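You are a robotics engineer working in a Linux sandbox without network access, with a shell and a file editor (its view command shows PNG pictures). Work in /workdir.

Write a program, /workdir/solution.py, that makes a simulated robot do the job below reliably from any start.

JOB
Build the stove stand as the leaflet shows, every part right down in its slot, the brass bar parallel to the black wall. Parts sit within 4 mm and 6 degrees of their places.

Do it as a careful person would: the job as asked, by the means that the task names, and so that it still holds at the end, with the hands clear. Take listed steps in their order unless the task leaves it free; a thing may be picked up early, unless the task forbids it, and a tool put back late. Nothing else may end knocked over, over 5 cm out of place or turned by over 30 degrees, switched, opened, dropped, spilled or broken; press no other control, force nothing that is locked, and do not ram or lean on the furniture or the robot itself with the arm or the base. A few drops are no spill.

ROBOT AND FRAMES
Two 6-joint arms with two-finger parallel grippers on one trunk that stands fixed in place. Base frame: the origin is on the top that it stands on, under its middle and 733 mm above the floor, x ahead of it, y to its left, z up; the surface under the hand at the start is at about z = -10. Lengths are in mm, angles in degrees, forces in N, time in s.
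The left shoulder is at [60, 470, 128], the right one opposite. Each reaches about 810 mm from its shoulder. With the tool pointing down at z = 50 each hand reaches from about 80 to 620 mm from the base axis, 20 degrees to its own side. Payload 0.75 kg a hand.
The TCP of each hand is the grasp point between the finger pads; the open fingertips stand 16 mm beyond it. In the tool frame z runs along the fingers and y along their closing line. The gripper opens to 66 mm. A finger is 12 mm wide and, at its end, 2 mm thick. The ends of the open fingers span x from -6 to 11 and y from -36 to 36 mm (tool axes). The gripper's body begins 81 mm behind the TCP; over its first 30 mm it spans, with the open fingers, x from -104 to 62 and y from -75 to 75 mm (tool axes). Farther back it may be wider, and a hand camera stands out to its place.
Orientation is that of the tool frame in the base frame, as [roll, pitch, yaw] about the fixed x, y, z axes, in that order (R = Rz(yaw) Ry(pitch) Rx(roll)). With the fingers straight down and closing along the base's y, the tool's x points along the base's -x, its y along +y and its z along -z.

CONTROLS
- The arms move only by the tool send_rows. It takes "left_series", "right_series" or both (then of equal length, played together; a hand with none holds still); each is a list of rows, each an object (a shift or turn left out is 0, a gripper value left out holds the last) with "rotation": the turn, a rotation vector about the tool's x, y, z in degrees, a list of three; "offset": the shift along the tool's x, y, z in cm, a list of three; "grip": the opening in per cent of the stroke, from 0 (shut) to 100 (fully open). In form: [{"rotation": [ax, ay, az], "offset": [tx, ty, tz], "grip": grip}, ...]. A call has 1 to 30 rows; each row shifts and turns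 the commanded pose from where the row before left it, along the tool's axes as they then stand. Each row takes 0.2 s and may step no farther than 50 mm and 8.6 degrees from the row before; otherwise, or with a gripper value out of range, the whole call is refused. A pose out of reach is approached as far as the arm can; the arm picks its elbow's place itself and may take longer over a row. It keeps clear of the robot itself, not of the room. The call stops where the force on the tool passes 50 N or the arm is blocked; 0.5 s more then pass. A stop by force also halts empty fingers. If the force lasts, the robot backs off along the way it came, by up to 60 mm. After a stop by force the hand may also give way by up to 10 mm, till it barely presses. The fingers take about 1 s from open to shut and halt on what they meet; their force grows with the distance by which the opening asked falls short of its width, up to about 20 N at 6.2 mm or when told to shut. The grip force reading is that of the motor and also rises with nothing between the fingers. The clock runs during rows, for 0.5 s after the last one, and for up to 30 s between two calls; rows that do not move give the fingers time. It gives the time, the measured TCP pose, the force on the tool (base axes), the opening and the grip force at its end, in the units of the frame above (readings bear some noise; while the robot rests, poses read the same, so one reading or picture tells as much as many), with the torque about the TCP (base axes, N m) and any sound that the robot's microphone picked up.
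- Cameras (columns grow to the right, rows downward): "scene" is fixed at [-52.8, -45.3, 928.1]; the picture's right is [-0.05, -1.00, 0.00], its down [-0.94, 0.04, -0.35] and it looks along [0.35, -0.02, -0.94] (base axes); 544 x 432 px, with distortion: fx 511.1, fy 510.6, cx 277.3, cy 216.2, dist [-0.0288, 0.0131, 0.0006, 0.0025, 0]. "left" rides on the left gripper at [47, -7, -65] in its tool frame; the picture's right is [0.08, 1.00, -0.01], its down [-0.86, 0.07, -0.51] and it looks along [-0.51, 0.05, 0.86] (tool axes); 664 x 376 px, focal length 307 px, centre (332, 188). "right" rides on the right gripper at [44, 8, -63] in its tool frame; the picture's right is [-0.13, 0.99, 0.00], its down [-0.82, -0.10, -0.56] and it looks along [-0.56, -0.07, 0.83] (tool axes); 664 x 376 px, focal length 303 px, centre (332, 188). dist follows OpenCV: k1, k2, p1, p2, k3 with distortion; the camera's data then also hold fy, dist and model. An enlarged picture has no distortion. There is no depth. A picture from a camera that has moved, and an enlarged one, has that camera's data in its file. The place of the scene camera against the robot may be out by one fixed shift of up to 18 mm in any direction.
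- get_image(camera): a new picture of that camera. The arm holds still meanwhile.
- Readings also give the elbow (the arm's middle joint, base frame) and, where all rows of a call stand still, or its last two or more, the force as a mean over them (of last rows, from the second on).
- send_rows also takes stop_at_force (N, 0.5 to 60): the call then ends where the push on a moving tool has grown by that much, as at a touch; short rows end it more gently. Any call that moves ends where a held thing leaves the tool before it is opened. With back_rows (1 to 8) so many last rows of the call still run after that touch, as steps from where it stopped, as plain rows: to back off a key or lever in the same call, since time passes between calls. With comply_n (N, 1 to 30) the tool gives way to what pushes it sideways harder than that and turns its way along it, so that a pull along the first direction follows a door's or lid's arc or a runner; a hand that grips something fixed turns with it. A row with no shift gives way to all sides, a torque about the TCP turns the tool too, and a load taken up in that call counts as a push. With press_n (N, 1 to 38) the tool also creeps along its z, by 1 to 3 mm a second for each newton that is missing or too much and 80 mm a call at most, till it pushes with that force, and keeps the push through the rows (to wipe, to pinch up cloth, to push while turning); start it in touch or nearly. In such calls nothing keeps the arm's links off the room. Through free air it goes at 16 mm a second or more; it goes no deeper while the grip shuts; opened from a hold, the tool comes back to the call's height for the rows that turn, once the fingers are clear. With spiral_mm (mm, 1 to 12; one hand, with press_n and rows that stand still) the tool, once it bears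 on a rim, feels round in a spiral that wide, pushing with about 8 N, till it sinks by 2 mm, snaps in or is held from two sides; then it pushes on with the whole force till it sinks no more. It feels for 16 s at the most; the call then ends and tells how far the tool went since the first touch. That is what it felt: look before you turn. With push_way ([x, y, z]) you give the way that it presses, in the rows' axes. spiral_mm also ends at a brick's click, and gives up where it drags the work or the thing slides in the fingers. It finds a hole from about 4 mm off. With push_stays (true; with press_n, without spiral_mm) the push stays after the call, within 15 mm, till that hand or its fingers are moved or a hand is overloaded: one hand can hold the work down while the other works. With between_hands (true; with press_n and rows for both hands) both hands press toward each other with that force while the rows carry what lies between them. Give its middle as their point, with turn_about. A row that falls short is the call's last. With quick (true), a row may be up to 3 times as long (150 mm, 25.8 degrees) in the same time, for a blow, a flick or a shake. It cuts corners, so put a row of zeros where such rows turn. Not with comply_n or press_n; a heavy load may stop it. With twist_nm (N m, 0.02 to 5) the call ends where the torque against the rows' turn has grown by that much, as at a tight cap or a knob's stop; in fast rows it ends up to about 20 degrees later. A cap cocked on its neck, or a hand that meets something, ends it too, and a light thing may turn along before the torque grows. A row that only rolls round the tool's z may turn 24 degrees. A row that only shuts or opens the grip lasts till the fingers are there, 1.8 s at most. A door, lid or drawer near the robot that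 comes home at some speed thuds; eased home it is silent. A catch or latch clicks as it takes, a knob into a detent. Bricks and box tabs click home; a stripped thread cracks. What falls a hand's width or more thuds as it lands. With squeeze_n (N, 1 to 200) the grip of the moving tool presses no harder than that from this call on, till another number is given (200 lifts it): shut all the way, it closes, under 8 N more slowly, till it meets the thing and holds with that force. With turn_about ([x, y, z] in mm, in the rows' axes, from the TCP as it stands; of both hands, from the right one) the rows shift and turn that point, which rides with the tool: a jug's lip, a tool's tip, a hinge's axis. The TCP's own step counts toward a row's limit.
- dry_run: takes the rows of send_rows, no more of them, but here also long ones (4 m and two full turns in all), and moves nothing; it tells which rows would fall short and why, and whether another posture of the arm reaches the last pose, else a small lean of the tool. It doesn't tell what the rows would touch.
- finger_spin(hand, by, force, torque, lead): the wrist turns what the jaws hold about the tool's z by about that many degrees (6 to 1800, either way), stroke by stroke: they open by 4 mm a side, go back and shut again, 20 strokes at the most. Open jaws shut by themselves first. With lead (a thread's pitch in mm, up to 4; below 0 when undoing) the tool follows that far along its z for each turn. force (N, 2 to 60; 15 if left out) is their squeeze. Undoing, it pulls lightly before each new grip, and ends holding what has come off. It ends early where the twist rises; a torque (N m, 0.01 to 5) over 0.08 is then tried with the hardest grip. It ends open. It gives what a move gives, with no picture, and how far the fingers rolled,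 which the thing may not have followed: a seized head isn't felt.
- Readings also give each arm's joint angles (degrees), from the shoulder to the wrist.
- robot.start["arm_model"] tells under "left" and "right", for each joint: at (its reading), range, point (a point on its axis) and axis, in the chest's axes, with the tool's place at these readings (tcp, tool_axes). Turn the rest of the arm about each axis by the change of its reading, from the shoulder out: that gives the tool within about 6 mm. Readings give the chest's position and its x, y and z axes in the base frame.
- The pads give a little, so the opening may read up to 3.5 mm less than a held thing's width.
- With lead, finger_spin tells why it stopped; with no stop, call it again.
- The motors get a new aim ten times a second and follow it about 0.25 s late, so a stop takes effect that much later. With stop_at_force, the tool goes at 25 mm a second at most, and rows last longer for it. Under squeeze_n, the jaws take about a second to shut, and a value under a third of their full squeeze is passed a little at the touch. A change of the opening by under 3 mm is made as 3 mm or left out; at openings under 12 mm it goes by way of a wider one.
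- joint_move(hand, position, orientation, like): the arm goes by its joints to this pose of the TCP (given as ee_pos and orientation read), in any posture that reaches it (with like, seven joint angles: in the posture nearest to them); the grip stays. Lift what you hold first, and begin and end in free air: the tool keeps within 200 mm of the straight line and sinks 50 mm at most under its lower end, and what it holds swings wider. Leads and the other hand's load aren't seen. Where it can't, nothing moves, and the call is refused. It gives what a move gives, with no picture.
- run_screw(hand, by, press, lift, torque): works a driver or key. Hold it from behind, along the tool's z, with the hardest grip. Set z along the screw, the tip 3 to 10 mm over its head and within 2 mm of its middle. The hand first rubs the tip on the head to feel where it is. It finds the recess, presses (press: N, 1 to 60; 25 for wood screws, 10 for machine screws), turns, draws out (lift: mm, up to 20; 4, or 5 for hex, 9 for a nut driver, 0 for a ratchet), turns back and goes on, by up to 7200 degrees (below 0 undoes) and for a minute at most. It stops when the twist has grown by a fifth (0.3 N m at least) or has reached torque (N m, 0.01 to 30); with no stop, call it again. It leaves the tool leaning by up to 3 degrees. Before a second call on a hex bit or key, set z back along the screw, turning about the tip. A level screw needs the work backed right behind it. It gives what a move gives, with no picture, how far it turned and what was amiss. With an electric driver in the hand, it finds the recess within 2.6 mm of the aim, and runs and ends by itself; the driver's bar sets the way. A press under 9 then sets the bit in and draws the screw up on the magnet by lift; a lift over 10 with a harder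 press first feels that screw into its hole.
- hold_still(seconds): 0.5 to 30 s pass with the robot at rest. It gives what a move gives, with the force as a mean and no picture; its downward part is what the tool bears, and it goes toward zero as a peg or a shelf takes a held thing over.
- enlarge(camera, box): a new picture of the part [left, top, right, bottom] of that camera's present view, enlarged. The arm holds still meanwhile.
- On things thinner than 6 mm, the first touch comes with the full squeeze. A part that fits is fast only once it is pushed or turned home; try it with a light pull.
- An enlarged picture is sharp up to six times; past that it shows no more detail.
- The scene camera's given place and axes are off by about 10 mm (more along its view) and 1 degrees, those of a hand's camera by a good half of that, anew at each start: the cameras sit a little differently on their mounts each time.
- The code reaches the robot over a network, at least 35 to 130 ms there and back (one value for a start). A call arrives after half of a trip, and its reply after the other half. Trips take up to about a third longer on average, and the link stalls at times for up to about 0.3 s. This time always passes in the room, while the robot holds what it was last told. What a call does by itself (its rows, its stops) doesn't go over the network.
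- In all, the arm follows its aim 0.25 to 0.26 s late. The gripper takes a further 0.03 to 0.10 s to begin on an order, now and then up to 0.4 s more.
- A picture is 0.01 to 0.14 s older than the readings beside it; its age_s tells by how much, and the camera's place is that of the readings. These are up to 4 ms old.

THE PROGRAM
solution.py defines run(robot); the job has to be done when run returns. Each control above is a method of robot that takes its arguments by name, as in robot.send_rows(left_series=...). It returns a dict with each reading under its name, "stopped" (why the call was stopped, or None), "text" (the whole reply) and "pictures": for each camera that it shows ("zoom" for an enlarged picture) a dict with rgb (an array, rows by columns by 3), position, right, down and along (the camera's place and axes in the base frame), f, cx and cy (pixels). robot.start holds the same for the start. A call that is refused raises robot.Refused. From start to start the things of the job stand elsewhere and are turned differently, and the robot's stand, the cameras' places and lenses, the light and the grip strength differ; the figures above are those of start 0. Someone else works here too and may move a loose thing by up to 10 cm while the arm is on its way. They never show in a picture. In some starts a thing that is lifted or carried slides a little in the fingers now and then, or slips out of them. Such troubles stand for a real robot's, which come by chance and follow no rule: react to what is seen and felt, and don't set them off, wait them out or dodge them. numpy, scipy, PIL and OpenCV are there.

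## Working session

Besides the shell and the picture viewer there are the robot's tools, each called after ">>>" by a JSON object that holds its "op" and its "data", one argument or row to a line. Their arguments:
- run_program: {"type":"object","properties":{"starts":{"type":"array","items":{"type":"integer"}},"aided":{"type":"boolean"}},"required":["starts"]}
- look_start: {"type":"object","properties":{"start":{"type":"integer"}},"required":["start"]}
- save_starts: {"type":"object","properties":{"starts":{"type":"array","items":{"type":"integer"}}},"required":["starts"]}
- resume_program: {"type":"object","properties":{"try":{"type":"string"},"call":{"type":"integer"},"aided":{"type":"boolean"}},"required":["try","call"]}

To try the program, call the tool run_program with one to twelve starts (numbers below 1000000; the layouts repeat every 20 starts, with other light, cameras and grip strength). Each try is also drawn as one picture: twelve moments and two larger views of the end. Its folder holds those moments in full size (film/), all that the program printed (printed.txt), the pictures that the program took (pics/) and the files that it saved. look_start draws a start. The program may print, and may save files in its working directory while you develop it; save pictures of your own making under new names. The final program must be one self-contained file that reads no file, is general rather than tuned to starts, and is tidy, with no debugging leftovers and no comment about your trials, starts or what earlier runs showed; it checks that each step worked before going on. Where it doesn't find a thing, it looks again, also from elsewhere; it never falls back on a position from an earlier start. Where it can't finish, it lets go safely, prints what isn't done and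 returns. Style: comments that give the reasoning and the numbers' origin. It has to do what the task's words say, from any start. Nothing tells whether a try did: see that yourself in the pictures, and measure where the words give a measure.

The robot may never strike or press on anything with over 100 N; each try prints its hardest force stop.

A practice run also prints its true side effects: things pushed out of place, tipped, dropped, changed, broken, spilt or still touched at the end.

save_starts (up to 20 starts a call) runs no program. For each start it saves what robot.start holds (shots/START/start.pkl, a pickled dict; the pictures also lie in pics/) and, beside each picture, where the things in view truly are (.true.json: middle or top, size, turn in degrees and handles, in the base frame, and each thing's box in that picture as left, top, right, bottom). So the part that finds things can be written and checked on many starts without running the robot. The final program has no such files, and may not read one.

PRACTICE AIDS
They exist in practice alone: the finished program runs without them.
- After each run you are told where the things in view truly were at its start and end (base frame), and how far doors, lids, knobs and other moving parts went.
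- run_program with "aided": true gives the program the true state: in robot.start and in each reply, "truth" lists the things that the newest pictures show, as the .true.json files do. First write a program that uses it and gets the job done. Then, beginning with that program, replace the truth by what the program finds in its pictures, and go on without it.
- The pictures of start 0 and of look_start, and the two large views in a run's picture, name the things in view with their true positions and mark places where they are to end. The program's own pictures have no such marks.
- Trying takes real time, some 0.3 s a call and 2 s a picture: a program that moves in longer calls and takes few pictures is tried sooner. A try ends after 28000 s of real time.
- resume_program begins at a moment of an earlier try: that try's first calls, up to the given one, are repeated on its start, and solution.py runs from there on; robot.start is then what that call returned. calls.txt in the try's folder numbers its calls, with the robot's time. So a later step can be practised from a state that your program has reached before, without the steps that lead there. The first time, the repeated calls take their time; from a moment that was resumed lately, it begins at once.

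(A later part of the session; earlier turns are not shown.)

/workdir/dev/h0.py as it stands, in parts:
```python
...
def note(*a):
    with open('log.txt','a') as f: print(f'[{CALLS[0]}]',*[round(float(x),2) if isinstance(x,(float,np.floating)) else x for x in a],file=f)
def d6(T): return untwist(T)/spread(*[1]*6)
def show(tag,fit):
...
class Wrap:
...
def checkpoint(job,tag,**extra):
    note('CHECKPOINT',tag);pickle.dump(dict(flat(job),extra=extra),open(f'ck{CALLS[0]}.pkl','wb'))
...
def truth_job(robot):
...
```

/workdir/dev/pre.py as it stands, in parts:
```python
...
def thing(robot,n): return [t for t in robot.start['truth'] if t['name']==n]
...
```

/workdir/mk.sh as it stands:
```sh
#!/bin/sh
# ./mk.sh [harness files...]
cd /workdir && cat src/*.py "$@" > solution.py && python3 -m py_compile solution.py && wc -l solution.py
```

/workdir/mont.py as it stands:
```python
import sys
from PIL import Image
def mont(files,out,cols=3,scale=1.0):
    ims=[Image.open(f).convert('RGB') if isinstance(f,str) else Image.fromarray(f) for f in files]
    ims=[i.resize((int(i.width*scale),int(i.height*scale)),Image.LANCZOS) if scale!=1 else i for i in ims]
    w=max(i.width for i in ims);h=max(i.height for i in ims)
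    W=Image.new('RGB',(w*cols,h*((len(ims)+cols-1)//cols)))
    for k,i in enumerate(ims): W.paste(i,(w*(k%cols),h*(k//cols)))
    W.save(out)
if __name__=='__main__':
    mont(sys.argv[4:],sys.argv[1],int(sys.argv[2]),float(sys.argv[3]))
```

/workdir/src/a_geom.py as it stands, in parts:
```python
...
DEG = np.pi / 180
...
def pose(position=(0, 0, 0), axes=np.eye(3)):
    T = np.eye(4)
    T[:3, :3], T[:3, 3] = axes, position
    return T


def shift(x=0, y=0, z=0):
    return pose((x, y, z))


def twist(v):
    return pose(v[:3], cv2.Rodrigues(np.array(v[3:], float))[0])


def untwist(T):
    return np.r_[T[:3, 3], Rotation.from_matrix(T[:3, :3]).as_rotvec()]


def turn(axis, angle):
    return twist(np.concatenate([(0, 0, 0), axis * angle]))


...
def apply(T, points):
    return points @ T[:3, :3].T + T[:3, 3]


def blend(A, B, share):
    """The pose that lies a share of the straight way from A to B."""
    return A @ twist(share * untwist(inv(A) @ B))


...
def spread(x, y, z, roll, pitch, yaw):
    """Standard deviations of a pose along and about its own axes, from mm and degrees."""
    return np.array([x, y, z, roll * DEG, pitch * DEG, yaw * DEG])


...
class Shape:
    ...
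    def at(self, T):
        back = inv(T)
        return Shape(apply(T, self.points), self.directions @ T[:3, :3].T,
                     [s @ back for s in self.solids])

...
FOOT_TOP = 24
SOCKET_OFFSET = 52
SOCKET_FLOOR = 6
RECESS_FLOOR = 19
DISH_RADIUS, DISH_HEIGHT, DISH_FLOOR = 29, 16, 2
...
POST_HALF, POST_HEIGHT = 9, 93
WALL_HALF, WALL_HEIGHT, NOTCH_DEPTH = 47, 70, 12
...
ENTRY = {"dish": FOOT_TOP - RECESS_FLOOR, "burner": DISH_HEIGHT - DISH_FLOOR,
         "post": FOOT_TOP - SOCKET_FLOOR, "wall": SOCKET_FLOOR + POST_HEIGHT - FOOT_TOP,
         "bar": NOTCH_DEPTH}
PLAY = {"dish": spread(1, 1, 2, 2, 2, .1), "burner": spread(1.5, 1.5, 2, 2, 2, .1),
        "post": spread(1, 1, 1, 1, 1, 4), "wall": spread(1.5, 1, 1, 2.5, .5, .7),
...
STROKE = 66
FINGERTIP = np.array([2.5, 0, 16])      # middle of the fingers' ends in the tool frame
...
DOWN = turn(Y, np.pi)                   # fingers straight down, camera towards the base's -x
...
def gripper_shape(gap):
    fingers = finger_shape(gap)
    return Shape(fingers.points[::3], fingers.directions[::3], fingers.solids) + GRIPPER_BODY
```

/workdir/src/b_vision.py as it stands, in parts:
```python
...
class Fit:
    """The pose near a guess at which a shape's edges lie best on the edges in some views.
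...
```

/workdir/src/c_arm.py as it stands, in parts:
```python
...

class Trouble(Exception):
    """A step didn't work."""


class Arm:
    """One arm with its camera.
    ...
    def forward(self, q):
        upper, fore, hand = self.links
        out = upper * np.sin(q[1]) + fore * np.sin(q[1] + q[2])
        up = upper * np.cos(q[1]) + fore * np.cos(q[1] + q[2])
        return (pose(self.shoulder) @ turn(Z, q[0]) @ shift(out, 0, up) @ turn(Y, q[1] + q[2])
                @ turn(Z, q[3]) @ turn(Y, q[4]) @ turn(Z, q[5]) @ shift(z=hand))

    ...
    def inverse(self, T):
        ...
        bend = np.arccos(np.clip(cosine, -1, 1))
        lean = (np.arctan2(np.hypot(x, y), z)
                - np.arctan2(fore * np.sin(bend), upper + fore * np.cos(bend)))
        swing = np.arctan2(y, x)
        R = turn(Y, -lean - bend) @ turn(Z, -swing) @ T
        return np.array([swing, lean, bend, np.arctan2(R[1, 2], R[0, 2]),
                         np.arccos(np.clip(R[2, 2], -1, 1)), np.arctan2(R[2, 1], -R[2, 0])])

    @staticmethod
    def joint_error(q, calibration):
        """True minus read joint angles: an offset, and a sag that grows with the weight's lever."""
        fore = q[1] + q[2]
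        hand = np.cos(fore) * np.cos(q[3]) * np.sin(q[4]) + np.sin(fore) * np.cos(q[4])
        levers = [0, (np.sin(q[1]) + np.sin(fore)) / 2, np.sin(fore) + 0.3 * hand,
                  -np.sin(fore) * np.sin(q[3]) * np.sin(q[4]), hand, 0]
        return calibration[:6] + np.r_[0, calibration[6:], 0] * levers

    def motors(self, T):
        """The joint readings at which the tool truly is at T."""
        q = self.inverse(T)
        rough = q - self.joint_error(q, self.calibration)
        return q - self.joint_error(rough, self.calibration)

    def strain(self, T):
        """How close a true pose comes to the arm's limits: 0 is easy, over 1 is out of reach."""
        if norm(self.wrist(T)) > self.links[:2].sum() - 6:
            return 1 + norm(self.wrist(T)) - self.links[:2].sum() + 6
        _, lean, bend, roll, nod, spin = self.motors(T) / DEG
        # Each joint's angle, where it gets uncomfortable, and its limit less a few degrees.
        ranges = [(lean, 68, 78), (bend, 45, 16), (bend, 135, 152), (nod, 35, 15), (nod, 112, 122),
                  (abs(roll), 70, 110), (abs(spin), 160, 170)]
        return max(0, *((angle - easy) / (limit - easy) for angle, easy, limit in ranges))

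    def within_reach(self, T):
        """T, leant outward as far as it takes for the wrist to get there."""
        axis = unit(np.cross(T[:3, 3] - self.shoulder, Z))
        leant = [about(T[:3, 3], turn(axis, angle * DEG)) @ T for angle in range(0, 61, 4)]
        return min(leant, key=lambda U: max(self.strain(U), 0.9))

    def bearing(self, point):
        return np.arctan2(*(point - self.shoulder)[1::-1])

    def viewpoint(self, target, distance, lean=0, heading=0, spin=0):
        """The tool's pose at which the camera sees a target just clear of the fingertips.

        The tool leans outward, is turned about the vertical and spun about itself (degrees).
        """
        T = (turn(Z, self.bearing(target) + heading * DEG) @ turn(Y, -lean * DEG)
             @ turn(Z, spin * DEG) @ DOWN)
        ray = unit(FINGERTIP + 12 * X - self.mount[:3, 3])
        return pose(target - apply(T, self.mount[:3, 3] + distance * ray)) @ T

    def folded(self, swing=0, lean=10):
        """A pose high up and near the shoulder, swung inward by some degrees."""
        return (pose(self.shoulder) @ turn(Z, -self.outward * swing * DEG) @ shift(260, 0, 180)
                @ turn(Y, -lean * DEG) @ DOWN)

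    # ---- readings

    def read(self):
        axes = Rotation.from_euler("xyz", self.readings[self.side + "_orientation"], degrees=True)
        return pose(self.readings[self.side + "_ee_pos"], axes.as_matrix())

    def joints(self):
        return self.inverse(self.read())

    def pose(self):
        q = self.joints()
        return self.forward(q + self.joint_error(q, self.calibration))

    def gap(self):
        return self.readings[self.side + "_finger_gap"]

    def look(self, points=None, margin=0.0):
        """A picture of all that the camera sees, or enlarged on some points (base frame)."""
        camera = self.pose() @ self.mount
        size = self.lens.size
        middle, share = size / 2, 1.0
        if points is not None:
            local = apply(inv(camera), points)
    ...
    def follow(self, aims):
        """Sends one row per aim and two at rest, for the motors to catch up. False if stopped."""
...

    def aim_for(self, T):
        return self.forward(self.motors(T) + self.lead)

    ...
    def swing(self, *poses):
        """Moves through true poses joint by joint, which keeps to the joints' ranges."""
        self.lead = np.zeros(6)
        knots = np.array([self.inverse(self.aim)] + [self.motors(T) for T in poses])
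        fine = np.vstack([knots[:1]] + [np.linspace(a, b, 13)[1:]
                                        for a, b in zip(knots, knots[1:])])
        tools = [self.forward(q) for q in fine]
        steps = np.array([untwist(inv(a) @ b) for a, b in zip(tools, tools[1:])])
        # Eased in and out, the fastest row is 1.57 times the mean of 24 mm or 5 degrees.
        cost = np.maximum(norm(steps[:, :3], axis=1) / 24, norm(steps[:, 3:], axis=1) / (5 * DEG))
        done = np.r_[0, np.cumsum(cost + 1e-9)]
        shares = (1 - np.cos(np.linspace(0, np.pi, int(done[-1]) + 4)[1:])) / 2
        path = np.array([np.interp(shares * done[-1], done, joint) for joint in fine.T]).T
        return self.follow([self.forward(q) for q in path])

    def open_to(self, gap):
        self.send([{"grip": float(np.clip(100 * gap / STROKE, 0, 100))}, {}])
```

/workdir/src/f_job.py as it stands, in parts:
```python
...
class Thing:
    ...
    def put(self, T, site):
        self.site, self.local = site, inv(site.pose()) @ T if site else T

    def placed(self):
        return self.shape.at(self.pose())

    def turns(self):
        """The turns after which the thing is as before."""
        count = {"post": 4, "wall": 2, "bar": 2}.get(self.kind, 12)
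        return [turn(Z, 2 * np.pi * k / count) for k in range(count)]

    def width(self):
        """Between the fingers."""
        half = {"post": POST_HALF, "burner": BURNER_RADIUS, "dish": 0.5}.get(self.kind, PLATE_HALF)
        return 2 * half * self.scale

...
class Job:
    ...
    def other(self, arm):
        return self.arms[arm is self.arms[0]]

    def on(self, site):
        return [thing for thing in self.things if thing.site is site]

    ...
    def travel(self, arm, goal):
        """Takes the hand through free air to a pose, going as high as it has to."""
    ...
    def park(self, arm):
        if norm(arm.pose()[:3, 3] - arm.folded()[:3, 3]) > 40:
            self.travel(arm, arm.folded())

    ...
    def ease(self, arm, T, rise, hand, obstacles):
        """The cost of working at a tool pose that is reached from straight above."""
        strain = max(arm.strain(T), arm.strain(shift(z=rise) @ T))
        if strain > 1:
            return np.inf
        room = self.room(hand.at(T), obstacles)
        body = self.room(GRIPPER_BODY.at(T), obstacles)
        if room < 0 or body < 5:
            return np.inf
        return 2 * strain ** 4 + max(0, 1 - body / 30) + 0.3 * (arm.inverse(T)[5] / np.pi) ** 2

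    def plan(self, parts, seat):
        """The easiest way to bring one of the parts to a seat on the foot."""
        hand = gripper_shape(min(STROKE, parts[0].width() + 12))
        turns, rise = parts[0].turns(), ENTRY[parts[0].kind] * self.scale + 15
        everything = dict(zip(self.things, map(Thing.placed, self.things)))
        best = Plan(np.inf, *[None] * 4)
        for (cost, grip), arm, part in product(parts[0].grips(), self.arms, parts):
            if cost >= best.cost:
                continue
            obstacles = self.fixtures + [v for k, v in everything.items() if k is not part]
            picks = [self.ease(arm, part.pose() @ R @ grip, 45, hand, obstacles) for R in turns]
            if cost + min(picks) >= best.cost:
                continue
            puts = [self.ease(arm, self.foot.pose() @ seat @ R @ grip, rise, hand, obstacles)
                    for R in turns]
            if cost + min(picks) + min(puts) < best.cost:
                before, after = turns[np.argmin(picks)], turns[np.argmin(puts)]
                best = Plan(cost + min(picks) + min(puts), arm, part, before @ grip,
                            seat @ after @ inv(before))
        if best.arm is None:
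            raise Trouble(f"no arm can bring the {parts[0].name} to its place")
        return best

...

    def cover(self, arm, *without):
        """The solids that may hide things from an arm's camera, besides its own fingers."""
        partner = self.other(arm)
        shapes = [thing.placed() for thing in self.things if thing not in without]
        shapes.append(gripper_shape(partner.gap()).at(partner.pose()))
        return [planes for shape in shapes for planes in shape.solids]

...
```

```bash
cd /workdir
python3 - <<'EOF'
p='src/c_arm.py';t=open(p).read()
a=t.index("    def aim_for");b=t.index("        fine = np.vstack")
t=t[:a]+'''    @staticmethod
    def line(A, B, speed):
        """Aims along the straight way from A to B at a speed in mm/s; a row lasts 0.2 s."""
        way = untwist(inv(A) @ B)
        count = int(np.ceil(max(norm(way[:3]) / (0.2 * speed), norm(way[3:]) / (5 * DEG), 0.1)))
        return [blend(A, B, (i + 1) / count) for i in range(count)]

    def lower(self, depth, speed=35):
        """Moves the aim straight down, which keeps the joints' friction as approach() left it."""
        return self.follow(self.line(self.aim, self.moved(shift(z=-depth), self.aim), speed))

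    def lift(self, height):
        """Goes straight up from where the tool is."""
        ends = [self.forward(self.inverse(T) + RISING)
                for T in (self.read(), self.moved(shift(z=height), self.read()))]
        return self.follow(self.line(self.aim, ends[0], 80) + self.line(*ends, 45))

    def moved(self, motion, aim):
        """The aim at which the tool has truly made a motion (base frame) from another aim."""
        q = self.inverse(aim)
        return self.forward(self.motors(motion @ self.forward(q + self.joint_error(q, self.calibration))))

    def approach(self, T, swing=True):
        """Comes down to a true pose in free air, each joint from the same side as ever.

        Friction then leaves the joints equally short each time, and the lead makes up for it.
        """
        end, run_up = self.motors(T) + self.lead, RUN_UP.copy()
        if not swing:
            end[0], run_up[0] = self.joints()[0], 0
        aims = [self.forward(end + share * run_up) for share in (1, 0.75, 0.5, 0.25, 0)]
        if not self.follow(self.line(self.aim, aims[0], 120) + aims):
            raise Trouble(f"the {self.side} arm was stopped")

    def reach(self, T, gain=0.8):
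        self.approach(T)
        self.lead = np.clip(self.lead + gain * (self.motors(T) - self.joints()), -2 * DEG, 2 * DEG)

    def align(self, T, point, misfit):
        """Repeats the approach until misfit(), in which 1 stands for the play, is small enough.

        The first joint has the longest lever, so it is left stuck; the wrist steers the point
        (tool frame) sideways and turns it about the vertical.
        """
        def error(U):
            return np.r_[(apply(U, point) - apply(T, point))[:2], untwist(U @ inv(T))[5]]

        slopes = np.array([error(self.forward(self.inverse(T) + 1e-4 * e)) / 1e-4
                           for e in np.eye(6)]).T
        lead = self.lead.copy()
        expected = slopes[:, 0] * (self.joints() - self.motors(T))[0]
        for attempt in range(12):
            self.lead[3:] -= np.linalg.solve(slopes[:, 3:], expected)
            self.approach(T, swing=False)
            note("  align", error(self.pose()) * (1, 1, 1 / DEG), (self.pose() - T)[2, 3], misfit())
            if misfit() < 0.7 + 0.06 * attempt:
                break
            expected = error(self.pose()) * max(0.4, 0.8 - 0.15 * attempt)
        self.lead = lead

    def swing(self, *poses):
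        """Moves through true poses joint by joint, which keeps to the joints' ranges."""
        knots = np.array([self.inverse(self.aim)] + [self.motors(T) + RISING for T in poses])
'''+t[b:]
t=t.replace('''class Trouble(''','''# Friction and sag about cancel on the way down. Going up they add, and leave the joints this far
# behind, as the readings show. The run-up to a pose is longer than that lag in each joint.
RISING = np.array([0, -1.0, -0.85, 0, 0.45, 0]) * DEG
RUN_UP = np.array([1.5, -2.8, -2.2, 3, 2.2, 3]) * DEG


class Trouble(''')
open(p,'w').write(t)

p='src/f_job.py';t=open(p).read()
a=t.index("    def cover(")
t=t[:a]+'''    def cover(self, thing):
        return [planes for other in self.things if other is not thing
                for planes in other.placed().solids]

    def look(self, arm, things, margin=12):
        view = arm.look(np.vstack([thing.placed().points for thing in things]), margin)
        partner = self.other(arm)
        view.fingers += gripper_shape(partner.gap()).at(inv(view.camera) @ partner.pose()).solids
        return view

    def fit(self, thing, sigma, views, guess=None):
        guess = thing.pose() if guess is None else guess
        fit = Fit(thing.shape, guess, sigma, views, self.cover(thing))
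        show(thing.name, fit)
        return fit

    def locate(self, arm, part):
        """Measures a part that is about to be picked, as this arm sees it."""
        base = part.site or part
        fit = self.fit(base, spread(6, 6, 3, .6, .6, 1.5 if part.site else .01), [self.look(arm, [base], 20)])
        base.put(fit.pose, None)
        if part.site:
            part.put(self.fit(part, PLAY[part.kind], [self.look(arm, [part])]).pose, part.site)

    def watch(self, arm):
        """Sends the free hand to where it sees the foot from the side."""
        target = self.foot.pose()[:3, 3] + 110 * self.scale * Z
        T = arm.viewpoint(target, 340, lean=32)
        if norm(arm.pose()[:3, 3] - T[:3, 3]) > 30:
            self.travel(arm, T)

    def both_views(self, arm, part):
        """A picture from each hand, both placed by the foot as the first one sees it."""
        foot, views = self.foot, []
        for eye in (arm, self.other(arm)):
            view = self.look(eye, [foot, part])
            fit = self.fit(foot, spread(2.5, 2.5, 1.5, .3, .3, .8), [view])
            if eye is arm:
                foot.put(fit.pose, None)
            view.camera = foot.pose() @ inv(fit.pose) @ view.camera
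            views.append(view)
        return views

    def mouth(self, part, seat, views):
        """The pose, in the foot's frame, at which a part begins to enter its seat."""
        mouth = shift(z=ENTRY[part.kind] * self.scale) @ seat
        if part.kind == "wall":
            # The posts lean a little in their sockets, so the wall goes by their tops.
            tops = []
            for post in self.on(self.foot):
                if post.kind == "post" and abs((inv(seat) @ post.local)[1, 3]) < 20:
                    post.put(self.fit(post, spread(.3, .3, .3, .7, .7, 1), views).pose, self.foot)
                    tops.append(apply(inv(mouth) @ post.local, post.height * Z))
            a, b = sorted(tops, key=lambda top: top[0])
            note("tops", a, b)
            mouth = mouth @ pose((a + b) / 2) @ turn(Z, np.arctan2(*(b - a)[1::-1]))
        if part.kind == "burner":
            dish, = (thing for thing in self.on(self.foot) if thing.kind == "dish")
            mouth[:2, 3] = dish.local[:2, 3]
        return mouth

    # ---- handling

    def pick(self, plan):
        _, arm, part, grip, _ = plan
        clear = part.height - apply(grip, FINGERTIP)[2] + 6     # fingertips just over its top
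        arm.open_to(STROKE)
        self.travel(arm, shift(z=clear + 20) @ part.pose() @ grip)
        arm.reach(shift(z=clear + 14) @ part.pose() @ grip)
        self.locate(arm, part)
        goal = part.pose() @ grip
        arm.open_to(part.width() + 13)
        arm.reach(shift(z=clear) @ goal, 0.4)
        note("pre", d6(inv(shift(z=clear) @ goal) @ arm.pose()), arm.lead / DEG)
        arm.lower((arm.pose() - goal)[2, 3])
        note("at", d6(inv(goal) @ arm.pose()))
        arm.open_to(0)
        note("shut", d6(inv(goal) @ arm.pose()), arm.gap(), part.width())
        part.put(part.pose(), arm)
        arm.lift(34)
        note("lifted", d6(inv(goal) @ arm.pose()), arm.gap())

    def place(self, plan):
        _, arm, part, grip, seat = plan
        s, entry = self.scale, ENTRY[part.kind] * self.scale
        mouth = shift(z=entry) @ seat

        def hover(height):
            return self.foot.pose() @ shift(z=height) @ mouth @ inv(part.local)

        def offset():
            return inv(self.foot.pose() @ mouth) @ part.pose()

        def misfit():
            reach, along, across = SLACK[part.kind]
            ends = np.outer((-reach, reach), X) * s
            return abs((apply(offset(), ends) - ends)[:, :2] / (along, across)).max()

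        self.watch(self.other(arm))
        self.travel(arm, hover(20))
        arm.reach(hover(10))
        sigma = spread(2, 2, 2, 2, 2, 2 if len(part.turns()) < 5 else .01)
        for attempt in range(8):
            views = self.both_views(arm, part)
            part.put(self.fit(part, sigma, views).pose, arm)
            note("grip", d6(grip @ part.local))
            mouth = self.mouth(part, seat, views)
            arm.align(hover(4), part.local[:3, 3], misfit)
            before = d6(offset())
            arm.lower(offset()[2, 3] + 7)
            inside = offset()[2, 3] < -3.3
            note("ENTRY", part.kind, inside, before, d6(offset()), arm.readings[arm.side + "_contact_force"])
            if inside:
                break
            arm.lift(10)
        else:
            raise Trouble(f"the {part.name} doesn't go in")
        for _ in range(4):
            left = offset()[2, 3] + entry
            if left < 0.7:
                break
            arm.lower(left + 3, 45)
            note("down", d6(offset()), entry, arm.readings[arm.side + "_contact_force"])
        arm.open_to(part.width() + 16)
        part.put(self.foot.pose() @ seat, self.foot)
        arm.lift(42)
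        arm.open_to(STROKE)
        fit = self.fit(part, PLAY[part.kind], self.both_views(arm, part))
        part.put(fit.pose, self.foot)
        note("SEATED", part.name, d6(inv(seat) @ part.local))

    def steps(self):
        """The leaflet's steps, as a part's name and its seat in the foot's frame."""
        s, foot = self.scale, self.foot.pose()
        sides = [turn(Z, k * 90 * DEG) for k in range(4)]

        def far_first(seats, arm):
            return sorted(seats, key=lambda seat: -norm((foot @ seat)[:3, 3] - arm.shoulder))

        posts = [R @ shift(SOCKET_OFFSET * s, SOCKET_OFFSET * s, SOCKET_FLOOR * s) for R in sides]
        front, *rest = sorted(sides, key=lambda R: (foot @ R)[0, 1])
        wall = shift(0, SOCKET_OFFSET * s, FOOT_TOP * s)
        bar = front @ shift(z=(FOOT_TOP + WALL_HEIGHT - NOTCH_DEPTH) * s)
        return [("dish", shift(z=RECESS_FLOOR * s)),
                ("burner", shift(z=(RECESS_FLOOR + DISH_FLOOR) * s)),
                *(("post", seat) for seat in far_first(posts, self.arms[0])),
                *(("red wall", seat) for seat in far_first([R @ wall for R in rest], self.arms[1])),
                ("black wall", front @ wall), ("brass bar", bar), ("steel bar", bar @ sides[1])]

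    def assemble(self, first=0):
        for number, (name, seat) in list(enumerate(self.steps()))[first:]:
            checkpoint(self, name, step=number)
            parts = [t for t in self.things if t.name == name and t.site is not self.foot]
            plan = self.plan(parts, seat)
            note("PLAN", name, plan.arm.side, plan.cost, np.arcsin(plan.grip[2, 0]) / DEG)
            self.park(self.other(plan.arm)) if plan.part.site is None else self.watch(self.other(plan.arm))
            self.pick(plan)
            self.place(plan)
'''
t=t.replace("ENTRY[parts[0].kind] * self.scale + 15","max(42, ENTRY[parts[0].kind] * self.scale + 20)").replace("@ grip, 45, hand","@ grip, 52, hand").replace("2 * strain ** 4","2 * strain ** 2")
open(p,'w').write(t)
p='src/a_geom.py';t=open(p).read()
t=t.replace('''PLAY = {''','''# How far a part's ends lie from its middle, and how much they may be off along and across it.
SLACK = {"dish": (0, .8, .8), "burner": (0, 1.2, 1.2), "post": (POST_HALF, .7, .7),
         "wall": (WALL_HALF, 1, .6), "bar": (SOCKET_OFFSET, 1, 1.5)}
PLAY = {''')
open(p,'w').write(t)
EOF
cat > dev/x5.py <<'EOF'
def run(robot):
    job=truth_job(robot)
    try: job.assemble();print('done')
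    except Trouble as e: print(e)
EOF
./mk.sh dev/h0.py dev/x5.py
```

```text
1152 solution.py
```

>>> {"op": "run_program", "data": {
  "starts": [29],
  "aided": true
}}

```text
start 29: the program ran to its end; ended at 779 s after 410 calls; force stops 0; side effects: ss bar1 is still touched; picture: runs/016_start29/film.png
truly, at the start (base frame, mm): cast foot middle [213.0, -1.0, 11.0], turned -172.0 degrees; priming dish middle [361.0, -5.0, 7.0], turned -85.0 degrees; purple burner middle [267.0, 259.0, 16.0], turned -93.0 degrees; grooved post middle [398.0, 334.0, 48.0], turned 87.0 degrees; grooved post middle [396.0, 288.0, 48.0], turned 87.0 degrees; grooved post middle [394.0, 242.0, 48.0], turned 87.0 degrees; grooved post middle [391.0, 196.0, 48.0], turned 87.0 degrees; vented wall middle [306.0, -318.0, 37.0], turned -168.0 degrees; vented wall middle [298.0, -283.0, 37.0], turned -168.0 degrees; vented wall middle [291.0, -249.0, 37.0], turned -168.0 degrees; port wall middle [284.0, -217.0, 37.0], turned -168.0 degrees; brass cross bar middle [269.0, -147.0, 21.0], turned -168.0 degrees; steel cross bar middle [276.0, -181.0, 21.0], turned -168.0 degrees; plate holder middle [287.0, -232.0, 9.0], turned -78.0 degrees; post holder middle [395.0, 265.0, 10.0], turned -93.0 degrees; leaflet middle [558.0, -17.0, 130.0], turned -95.0 degrees
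truly, at the end (base frame, mm): cast foot middle [213.0, 0.0, 11.0], turned -172.0 degrees; priming dish middle [214.0, 0.0, 24.0], turned -109.0 degrees; purple burner middle [214.0, -2.0, 35.0], turned -111.0 degrees; grooved post middle [268.0, -40.0, 47.0], turned 9.0 degrees; grooved post middle [173.0, -55.0, 47.0], turned 8.0 degrees; grooved post middle [254.0, 54.0, 47.0], turned 8.0 degrees; grooved post middle [159.0, 40.0, 47.0], turned 8.0 degrees; vented wall middle [206.0, 47.0, 54.0], turned 8.0 degrees; vented wall middle [260.0, 6.0, 54.0], turned -82.0 degrees; vented wall middle [219.0, -48.0, 54.0], turned -172.0 degrees; port wall middle [166.0, -7.0, 54.0], turned -82.0 degrees; brass cross bar middle [213.0, 2.0, 85.0], turned -82.0 degrees; steel cross bar middle [305.0, 14.0, 37.0], turned -112.0 degrees; plate holder middle [291.0, -224.0, 9.0], turned -77.0 degrees; leaflet middle [558.0, -17.0, 130.0], turned -95.0 degrees; post holder middle [395.0, 265.0, 10.0], turned -93.0 degrees
done
```

```bash
cd /workdir; grep -E "PLAN|ENTRY|SEATED|REPLY|shut|down" $(ls -d runs/* | tail -1)/log.txt | sed 's/  */ /g' | cut -c1-200
```

```text
[36] PLAN dish right 0.03 -0.0
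[44] shut [-1.31 -0.33 0.51 0.04 -0.11 -0.05] 1.0 0.92
[56] ENTRY dish True [-0.75 0.21 4.75 -0.77 -0.27 0.11] [-1.3 -0.18 -4.1 -0.79 -0.07 0.06] [-0.9, -2.0, 10.5]
[61] SEATED dish [-0.91 0.35 -0.7 -0.08 0.03 0. ]
[61] PLAN burner left 0.02 -0.0
[70] shut [-2.14 0.11 0.8 -0.04 -0.19 0.19] 47.5 48.65
[79] ENTRY burner True [ 0.46 -0.36 2.27 -0.08 0.26 -0.15] [-0.08 -0.63 -6.35 -0.08 0.26 -0.14] [0.2, -1.0, 2.3]
[80] down [ 1.35 0.76 -13.54 0.06 0.22 -0.13] 12.85 [0.5, -2.0, 11.2]
[85] SEATED burner [ 0.57 0.85 -0.47 -0.24 0.53 -0. ]
[85] PLAN post left 0.2 -8.0
[94] shut [ 0.12 -2.45 -0.09 0.26 0.03 -0.13] 16.2 16.52
[101] ENTRY post True [-0.16 0.2 2.25 0.52 -1.53 0.31] [ 0.39 0.24 -5.86 0.52 -1.53 0.42] [1.3, -0.5, 2.7]
[102] down [ 0.9 -0.21 -16.94 0.31 -1.66 -0.24] 16.52 [0.5, 0.6, 5.9]
[107] SEATED post [-0.19 0.1 -0.61 0.03 0.05 -0.8 ]
[107] PLAN post left 0.2 -0.0
[116] shut [ 0.88 -1.16 -0.29 0.34 0.03 0.02] 15.8 16.52
[124] ENTRY post True [-0.5 -0.13 6.86 0.24 -1.46 -0.15] [ 0.21 -0.19 -5.84 0.24 -1.47 -0.23] [0.4, 0.0, 2.5]
[125] down [ 0.79 -0.24 -16.94 0.22 -1.5 -1.01] 16.52 [1.7, -0.2, 13.7]
[130] SEATED post [ 0.15 0.73 -0.75 0.34 -0.2 -1.61]
[130] PLAN post left 0.03 -0.0
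[139] shut [ 0.15 -1.04 1.98 0.43 0.01 -0.06] 15.8 16.52
[147] ENTRY post True [ 0.3 -0.38 2.94 0.3 -1.15 -0.06] [-0.02 0.32 -6.07 0.2 -1.16 -0.14] [0.8, -1.6, 1.6]
[148] down [ 0.36 -0.06 -17.58 0.3 -1.16 -0.03] 16.52 [0.7, 0.7, 5.4]
[153] SEATED post [-0.05 -0.06 -1.06 -0.15 -0.07 -0.18]
[153] PLAN post left 0.03 -0.0
[162] shut [-0.34 0.9 0.48 -0.08 0.09 0. ] 15.8 16.52
[180] ENTRY post False [ 1.47 0.61 2.57 -0.17 2.09 0.29] [ 1.57 -3.02 0.44 -0.97 2.09 0.39] [-0.7, -1.0, 14.7]
[186] ENTRY post True [ 0.38 0.45 2.99 -0.3 2.76 0.04] [ 0.22 -0.24 -4.4 -0.39 2.83 -0.75] [-0.2, 1.1, 5.5]
[187] down [ -0.49 -1.16 -16.09 -0.79 2.7 -1.54] 16.52 [-0.4, 2.1, 10.8]
[192] SEATED post [ 0.32 0.43 -0.77 0.55 -0.2 -1.27]
[192] PLAN red wall right 0.22 8.0
[202] shut [-2.03 -0.57 0.18 -0.11 -0.03 -0.23] 1.0 2.29
[210] ENTRY wall True [ 0.12 0.17 1.98 -0.38 -0.11 0.06] [ 0.43 0.26 -5.41 -0.48 -0.11 0.28] [0.8, 1.5, 1.2]
[211] down [ 0.55 0.89 -67.5 -0.18 -0.2 0.26] 68.85 [0.3, 3.0, 8.7]
[212] down [ 0.94 1.33 -67.59 0.13 -0.39 0.22] 68.85 [-0.9, 1.5, 14.0]
[213] down [ 0.88 2.01 -67.71 0.43 -0.48 0.07] 68.85 [-1.4, -0.6, 16.6]
[214] down [ 1.08 2.59 -67.7 0.74 -0.67 0.03] 68.85 [-2.2, -5.8, 19.6]
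[219] SEATED red wall [1.46 0.58 0.86 0.13 0.12 0.14]
[219] PLAN red wall right 0.05 -0.0
[229] shut [-1.58 0.51 0.32 -0.07 -0.36 -0.27] 1.3 2.29
[247] ENTRY wall True [-0.25 0.81 6.54 -0.9 0.77 -0.11] [ 0.33 0.67 -7.53 -0.99 0.56 -0.14] [-0.1, 1.1, 2.1]
[248] down [ -1.38 1.59 -68.02 -0.85 0.79 0.09] 68.85 [0.3, 1.4, 11.5]
[249] down [ -1.85 1.87 -68.07 -0.67 1.1 0.1 ] 68.85 [0.2, 1.9, 15.1]
[250] down [ -2.35 2.07 -68.11 -0.48 1.31 0.11] 68.85 [-0.7, 0.6, 17.7]
[251] down [ -2.45 2.15 -68.12 -0.38 1.42 0.11] 68.85 [-1.5, -4.6, 20.4]
[256] SEATED red wall [-1.16 -0.12 1.63 0.09 0.1 0.16]
[256] PLAN red wall right 0.06 -0.0
[265] shut [-0.77 -0.56 0.79 -0.07 -0.11 -0.25] 1.3 2.29
[279] ENTRY wall True [-0.33 0.53 3.24 -0.2 -0.45 0.14] [-0.4 0.11 -5.96 -0.1 -0.55 0.08] [-0.1, 0.6, 1.6]
[280] down [ -1.28 -0.94 -68.37 -0.65 -0.38 0.23] 68.85 [-1.7, -1.5, 14.4]
[285] SEATED red wall [ 0.81 -0.84 0.23 -0.25 0.14 0.14]
[285] PLAN black wall right 0.03 -0.0
[294] shut [-0.42 -0.6 1.99 -0.02 -0.08 -0.18] 1.3 2.29
[304] ENTRY wall True [-0.1 0.4 3.21 -1.26 0.23 -0.09] [ 0.85 0.24 -8.71 -1.27 0.23 -0.02] [-0.8, -0.4, 1.8]
[305] down [ -1.09 0.96 -69.09 -1.14 0.27 -0.12] 68.85 [-0.2, 0.9, 1.3]
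[310] SEATED black wall [-0.54 -1.15 -0.16 -1.72 -0.16 0.04]
[310] PLAN brass bar right 0.1 -0.0
[319] shut [-0.99 -0.93 0.36 0.03 0.13 -0.12] 1.3 2.29
[333] ENTRY bar True [ 0.09 0.54 5.17 -0.1 0.09 -0.17] [ 0.13 1.21 -6.25 -0.01 0.1 -0.11] [0.4, 1.2, 1.3]
[334] down [-2.38 1.29 -7.62 0.25 0.72 -0.01] 11.02 [-0.8, 2.1, 13.2]
[335] down [-3.53 1.41 -8.32 0.53 1.24 -0.01] 11.02 [-0.6, 0.6, 19.2]
[336] down [-4.75 1.62 -7.81 0.79 1.75 0.09] 11.02 [-1.1, -1.5, 25.5]
[337] down [-8.06 1.77 -7.86 1.16 2.38 0.17] 11.02 [-3.5, -2.4, 31.5]
[338] REPLY None ["right hand out of reach, approached as far as the arm can: row 1 (row 1: the arm can't take that pose from this posture; short by 0.0 mm and 3.0 degrees)", "right joints allow a tur
[342] SEATED brass bar [-3.6 1.49 1.93 0.4 0.19 0.22]
[342] PLAN steel bar right 0.06 -0.0
[351] shut [-8.27 3.19 1.08 -1.39 -1.99 -0.1 ] 1.3 2.29
[369] ENTRY bar False [-8.94 4.98 7.17 -5.19 -6.07 -0.91] [-12.89 1.81 3.59 -6.51 -5.45 -0.71] [2.0, 3.0, 14.9]
[385] ENTRY bar False [-16.59 3.59 31.04 -20.48 -26.88 -0.9 ] [-21.28 0.96 7.06 -21.84 -26.42 -1.07] [2.4, -0.3, 16.5]
[401] ENTRY bar True [-35.72 7.71 123.2 -46.58 -47.93 -0.38] [-43.16 -1.14 -5.76 -47.17 -47.45 -0.96] [1.4, 1.8, 3.5]
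[402] down [-43.42 -2.61 -5.95 -47.95 -47.68 -0.93] 11.02 [1.0, -1.2, 9.5]
[403] down [-45.66 -4.02 -6.21 -48.88 -48.19 -1.74] 11.02 [-0.7, -4.9, 17.1]
[404] down [-46.45 -5.44 -8.21 -49.32 -48.25 -1.95] 11.02 [-1.2, -6.0, 19.4]
[405] down [-52.88 -4.42 -23.99 -48.89 -47.65 -3.62] 11.02 [3.5, 1.5, 10.0]
[410] SEATED steel bar [-1.67 -1.48 0.75 1.89 0.2 0.1 ]
```

```bash
cd /workdir; R=runs/016_start29; ls -l --time-style=full-iso $R/start.pkl $R/log.txt | cut -c30-; awk -F'[][]' '$2>=320 && $2<=362' $R/log.txt | sed 's/  */ /g; s/ err .*//' | cut -c1-330; ls $R/ov | sed -n '/^032/,/^034[3-9]/p' | tr '\n' ' '; python3 mont.py pics/a.png 3 0.8 $R/ov/032*brass* $R/ov/0342_brass* $R/ov/0219_red*
```

```text
358 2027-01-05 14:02:50.908212511 +0000 runs/016_start29/log.txt
865 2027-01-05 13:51:12.469922978 +0000 runs/016_start29/start.pkl
[320] lifted [ -3.69 -1.05 -36.36 -0.02 -0.06 0.06] 1.3
[320] travel right 2 19.1
[323] foot [-0.49 0.36 0.27 0.02 0.03 0.19] sup 0.91 97
[324] foot [ 1.02 0.57 1.36 -0.14 0.09 -0.36] sup 0.83 59
[324] brass bar [-0.97 1.17 1.85 0.11 -2.42 -0.32] sup 0.96 218
[324] grip [-0.03 0.26 2.25 0.08 -2.29 -0.45]
[325] align [-1.04 -0.36 0.18] -0.43 0.82
[326] align [ 1.12 -0.34 -0.14] -1.0 0.8
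[327] align [ 1.52 -0.87 0.07] -0.82 1.08
[328] align [ 2.08 -1.13 -0.33] 0.36 1.45
[329] align [ 2.76 -0.58 -0.33] 2.53 1.95
[330] align [ 0.48 -1.02 -0.28] 0.66 1.08
[331] align [ 1.6 -0.95 -0.18] -0.12 1.17
[332] align [ 0.55 -0.01 -0.17] 1.14 0.45
[333] ENTRY bar True [ 0.09 0.54 5.17 -0.1 0.09 -0.17] [ 0.13 1.21 -6.25 -0.01 0.1 -0.11] [0.4, 1.2, 1.3]
[334] down [-2.38 1.29 -7.62 0.25 0.72 -0.01] 11.02 [-0.8, 2.1, 13.2]
[335] down [-3.53 1.41 -8.32 0.53 1.24 -0.01] 11.02 [-0.6, 0.6, 19.2]
[336] down [-4.75 1.62 -7.81 0.79 1.75 0.09] 11.02 [-1.1, -1.5, 25.5]
[337] down [-8.06 1.77 -7.86 1.16 2.38 0.17] 11.02 [-3.5, -2.4, 31.5]
[338] REPLY None ["right hand out of reach, approached as far as the arm can: row 1 (row 1: the arm can't take that pose from this posture; short by 0.0 mm and 3.0 degrees)", "right joints allow a turn about the tool's z of: [200.0, -140.0]"]
[341] foot [-0.08 -0.26 0.71 -0.07 0.04 -0.58] sup 0.79 62
[342] foot [ 1.01 0.58 0.82 -0.11 -0.03 0.23] sup 0.92 70
[342] brass bar [-3.6 1.49 1.93 0.4 0.19 0.22] sup 0.91 505
[342] SEATED brass bar [-3.6 1.49 1.93 0.4 0.19 0.22]
[342] CHECKPOINT steel bar
[342] PLAN steel bar right 0.06 -0.0
[343] travel right 2 29.58
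[346] plate holder [ 0.64 -0.39 0.54 -0.21 0.18 0.15] sup 1.0 61
[347] steel bar [ 0.22 -0.47 1.09 0.1 0.01 -0.15] sup 1.0 158
[349] pre [-5.28 5.06 -0.12 -1.75 -1.72 -0.03] [ 0.83 0.89 -1.92 -1.97 2. 1.74]
[350] at [-6.82 5.02 0.59 -1.59 -1.79 -0.1 ]
[351] shut [-8.27 3.19 1.08 -1.39 -1.99 -0.1 ] 1.3 2.29
[352] lifted [-10.31 2.84 -27.61 -4.53 -3.14 -0.29] 1.3
[352] travel right 2 8.84
[355] foot [-1.02 0.53 -0.88 0.01 -0.01 0.16] sup 0.83 25
[356] foot [ 2. 0.23 1.45 -0.05 0. -0. ] sup 0.94 76
[356] steel bar [-1.95 -4.02 -0.93 -1.69 -1.18 -0.11] sup 0.96 340
[356] grip [ 7.22 -0.24 1.08 -0.29 -3.17 -0.25]
[357] align [ 4.25 -1.61 -0.43] -0.3 4.01
[358] align [ 3.5 0.84 -0.31] 5.05 3.58
[359] align [ 2.77 1.96 -0.39] 4.34 3.0
[360] align [ 4.01 -0.98 -0.61] 3.84 3.84
[361] align [ 3.84 -2.94 -0.55] 3.45 3.41
[362] align [ 5.94 -3.01 -0.62] 3.27 5.48
0323_foot0.png 0324_brass_bar0.png 0324_brass_bar1.png 0324_foot0.png 0341_foot0.png 0342_brass_bar0.png 0342_brass_bar1.png 0342_foot0.png 0346_plate_holder0.png 
```

View /workdir/pics/a.png

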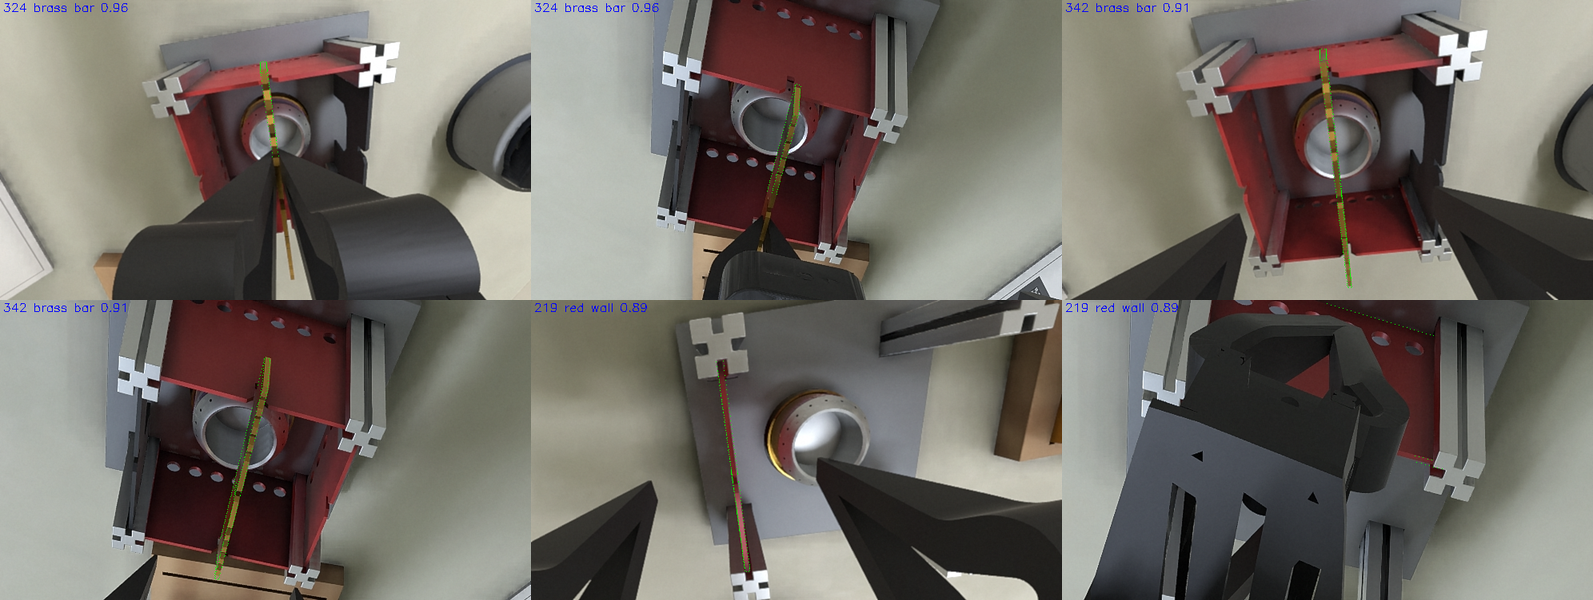

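```bash
cd /workdir && R=runs/016_start29
for f in $(ls -tr $R/ck*.pkl); do echo -n "$(basename $f .pkl) $(date -r $f +%M:%S); "; done; echo; for d in runs/010*; do echo $(date -r $d/solution.py +%M:%S) $(date -r $d/survey.pkl +%M:%S); done; grep -E "\] pre" $R/log.txt | sed 's/  */ /g' | head -11;  awk -F'[][]' '$2>=85 && $2<=250' $R/log.txt | grep -E "align|grip|tops" | sed 's/  */ /g; s/align//' | tr '\n' ';' | cut -c1-3300
```

```text
ck36 51:56; ck61 52:29; ck85 52:59; ck107 53:30; ck130 54:04; ck153 54:35; ck192 55:33; ck219 56:21; ck256 57:32; ck285 58:22; ck310 59:05; ck342 00:02; 
43:36 44:44
43:36 44:41
43:36 44:43
[42] pre [-0.66 0.45 -2.62 0.06 -0.1 0.12] [-0.09 0.19 0.44 0.1 -0.15 -0.09]
[68] pre [-1.18 -0.6 -2.01 -0.11 -0.1 0.33] [-0.01 0.71 0.03 0.17 -0.22 -0.27]
[92] pre [ 0.11 -2.09 0.5 0.15 0.24 -0.28] [-0.38 0.4 0.15 0.39 -0.29 -0.54]
[114] pre [ 1.64 0.5 0.08 0.17 -0.07 0.07] [-0.31 0.48 0.13 0.17 -0.16 -0.5 ]
[137] pre [ 0.51 0.46 -2.76 0.44 0.12 0. ] [-0.32 0.18 0.5 0.19 -0.26 -0.46]
[160] pre [-0.43 1.96 -0.85 -0.17 0.1 0.06] [-0.04 0.39 0.19 -0.07 -0.09 -0.26]
[200] pre [-2.14 -0.41 -0.13 -0.22 -0.28 -0.14] [ 0.08 0.29 0.39 -0.69 0.12 0.35]
[227] pre [-1.3 0.29 -0.64 -0.07 -0.22 -0.28] [ 0.12 0.37 0.48 -0.54 -0.02 0.25]
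[263] pre [-0.62 -0.25 -0.46 -0.07 0.01 0.04] [-0.02 0.47 0.65 -0.39 -0.38 -0.13]
[292] pre [-0.6 0.09 -1.31 -0.12 0.03 -0.08] [ 0.08 0.4 0.68 -0.44 -0.42 0.05]
[317] pre [-1.11 -0.37 -0.56 -0.05 -0.11 -0.05] [-0.02 0.36 0.27 0.07 0.05 -0.28]
[99] grip [ 1.98 -0.66 1.25 -0.72 -1.68 -1.79];[100]  [-0.19 0.18 0.31] -1.79 0.35;[121] grip [ 1.01 -0.26 1.09 -0.22 -1.05 -1.74];[122]  [ 0.93 -1.51 -0.05] 2.77 2.32;[123]  [-0.49 -0.21 -0.15] 2.83 0.72;[144] grip [ 0.85 -0.16 2.09 0.07 -0.72 -0.5 ];[145]  [0.57 0.6 0.23] -0.1 0.94;[146]  [ 0.35 -0.33 -0.06] -1.09 0.56;[167] grip [-0.38 0.09 1.66 -0.17 0.25 -1.61];[168]  [1.92 1.77 0.36] -0.21 3.08;[169]  [ 0.9 -0.93 0.08] -1.25 1.53;[170]  [ 0.87 -0.18 -0.12] -0.97 1.18;[171]  [-0.02 0.6 0.29] -1.38 0.9;[172]  [ 1.45 -0.38 0.28] -0.47 1.97;[173]  [0.16 0.81 0.09] -1.69 1.12;[174]  [ 1.25 -0.46 -0.21] -0.25 1.67;[175]  [0.99 0.73 0.19] -0.56 1.56;[176]  [0.12 1.42 0.09] -0.26 1.99;[177]  [ 1.63 -0.28 0.09] -0.25 2.25;[178]  [1.27 0.49 0.3 ] -1.66 1.9;[179]  [1.37 0.82 0.3 ] -1.45 2.11;[183] grip [-0.39 0.04 1.6 -0.19 0.15 -2.13];[184]  [0.73 1.51 0.14] -0.59 2.01;[185]  [0.32 0.5 0.05] -1.06 0.64;[208] grip [ 2.6 0.37 2.14 0.13 0.23 -0.22];[208] tops [-47.48 -0.08 -0.95] [48.06 0.19 -1. ];[209]  [0.1 0.2 0.05] -2.03 0.35;[234] grip [ 1.84 0.49 1.55 0.31 0.08 -0.38];[234] tops [-47.39 0.28 -1.02] [47.48 0.03 -0.66];[235]  [ 1.17 -0.27 -0.07] 0.6 1.95;[236]  [ 1.51 -0.52 -0.06] 0.56 2.43;[237]  [ 1. -0.84 -0.06] 1.06 1.54;[238]  [1.42 1.03 0.04] 1.71 2.63;[239]  [ 1.03 -1.46 -0.15] -1.34 1.6;[240]  [ 1.91 0.48 -0.16] 2.5 3.47;[241]  [ 2.52 1.64 -0.16] 1.39 4.74;[242]  [ 0.69 -1.63 -0.15] 3.38 1.7;[243]  [ 2.24 -1.92 -0.22] -0.62 3.53;[244]  [ 1.21 -0.3 -0.52] 2.03 2.58;[245]  [ 0.93 -0.01 -0.03] 2.23 1.57;[246]  [ 0.77 0.36 -0.11] 2.59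 1.5;
```

```bash
cd /workdir; cat > dev/x4.py <<'EOF'
def run(robot):
    rd=dict(robot.start);w=Wrap(robot);arms=[Arm(w,h,rd) for h in('left','right')]
    for a in arms:a.swing(a.folded())
    arm=arms[0];T=shift(60+450,470,110)@DOWN;arm.swing(shift(z=30)@T);g=arm.inverse(T)
    def E(tag): note(tag,(d6(inv(T)@arm.read())*[-1,1,-1,-1,1,-1]).round(1),((arm.joints()-g)/DEG).round(2))
    for i in range(6): arm.approach(T);E('rep')
    arm.lead[4]=DEG
    for i in range(3): arm.approach(T);E('j5+1')
    arm.lead[4]=0
    for i in range(2): arm.approach(T);E('rep')
    for i in range(2):
        U=T@twist([40,0,0,0,0,8*DEG]);arm.follow([U]+[blend(U,T,k/8) for k in range(1,9)]);arm.approach(T);E('loop')
    for i in range(2):
        t=rd['t'];r=w.joint_move(hand='left',position=(T[:3,3]+Z*30).tolist(),orientation=Rotation.from_matrix(T[:3,:3]).as_euler('xyz',degrees=True).tolist(),like=rd['left_joint angles']);rd.update(r);E('jm');note(r['t']-t,r['text'][-200:] if i else '')
        arm.aim=shift(z=30)@T;arm.approach(T);E('after')
    for i in range(6):
        aims=[arm.forward(g+s*RUN_UP) for s in(.25,.5,.75,1,1,.75,.5,.25,0)];arm.follow(aims);E('sym')
    for i in range(6):
        aims=[arm.forward(g+s*RUN_UP) for s in(.5,1,1,.7,.45,.25,.12,.04,0)];arm.follow(aims);E('ease')
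EOF
./mk.sh dev/h0.py dev/x4.py
```

```text
1167 solution.py
```

>>> {"op": "run_program", "data": {
  "starts": [29],
  "aided": true
}}

```text
start 29: the program ran to its end; ended at 88 s after 34 calls; force stops 0; side effects: none; picture: runs/017_start29/film.png
truly, at the start (base frame, mm): cast foot middle [213.0, -1.0, 11.0], turned -172.0 degrees; priming dish middle [361.0, -5.0, 7.0], turned -85.0 degrees; purple burner middle [267.0, 259.0, 16.0], turned -93.0 degrees; grooved post middle [398.0, 334.0, 48.0], turned 87.0 degrees; grooved post middle [396.0, 288.0, 48.0], turned 87.0 degrees; grooved post middle [394.0, 242.0, 48.0], turned 87.0 degrees; grooved post middle [391.0, 196.0, 48.0], turned 87.0 degrees; vented wall middle [306.0, -318.0, 37.0], turned -168.0 degrees; vented wall middle [298.0, -283.0, 37.0], turned -168.0 degrees; vented wall middle [291.0, -249.0, 37.0], turned -168.0 degrees; port wall middle [284.0, -217.0, 37.0], turned -168.0 degrees; brass cross bar middle [269.0, -147.0, 21.0], turned -168.0 degrees; steel cross bar middle [276.0, -181.0, 21.0], turned -168.0 degrees; plate holder middle [287.0, -232.0, 9.0], turned -78.0 degrees; post holder middle [395.0, 265.0, 10.0], turned -93.0 degrees; leaflet middle [558.0, -17.0, 130.0], turned -95.0 degrees
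truly, at the end (base frame, mm): cast foot middle [213.0, -1.0, 11.0], turned -172.0 degrees; priming dish middle [361.0, -5.0, 7.0], turned -85.0 degrees; purple burner middle [267.0, 259.0, 16.0], turned -93.0 degrees; grooved post middle [398.0, 334.0, 48.0], turned 87.0 degrees; grooved post middle [396.0, 288.0, 48.0], turned 87.0 degrees; grooved post middle [394.0, 242.0, 48.0], turned 87.0 degrees; grooved post middle [391.0, 196.0, 48.0], turned 87.0 degrees; vented wall middle [306.0, -318.0, 37.0], turned -168.0 degrees; vented wall middle [298.0, -283.0, 37.0], turned -168.0 degrees; vented wall middle [291.0, -249.0, 37.0], turned -168.0 degrees; port wall middle [284.0, -217.0, 37.0], turned -168.0 degrees; brass cross bar middle [269.0, -147.0, 21.0], turned -168.0 degrees; steel cross bar middle [276.0, -181.0, 21.0], turned -168.0 degrees; post holder middle [395.0, 265.0, 10.0], turned -93.0 degrees; plate holder middle [287.0, -232.0, 9.0], turned -78.0 degrees
```

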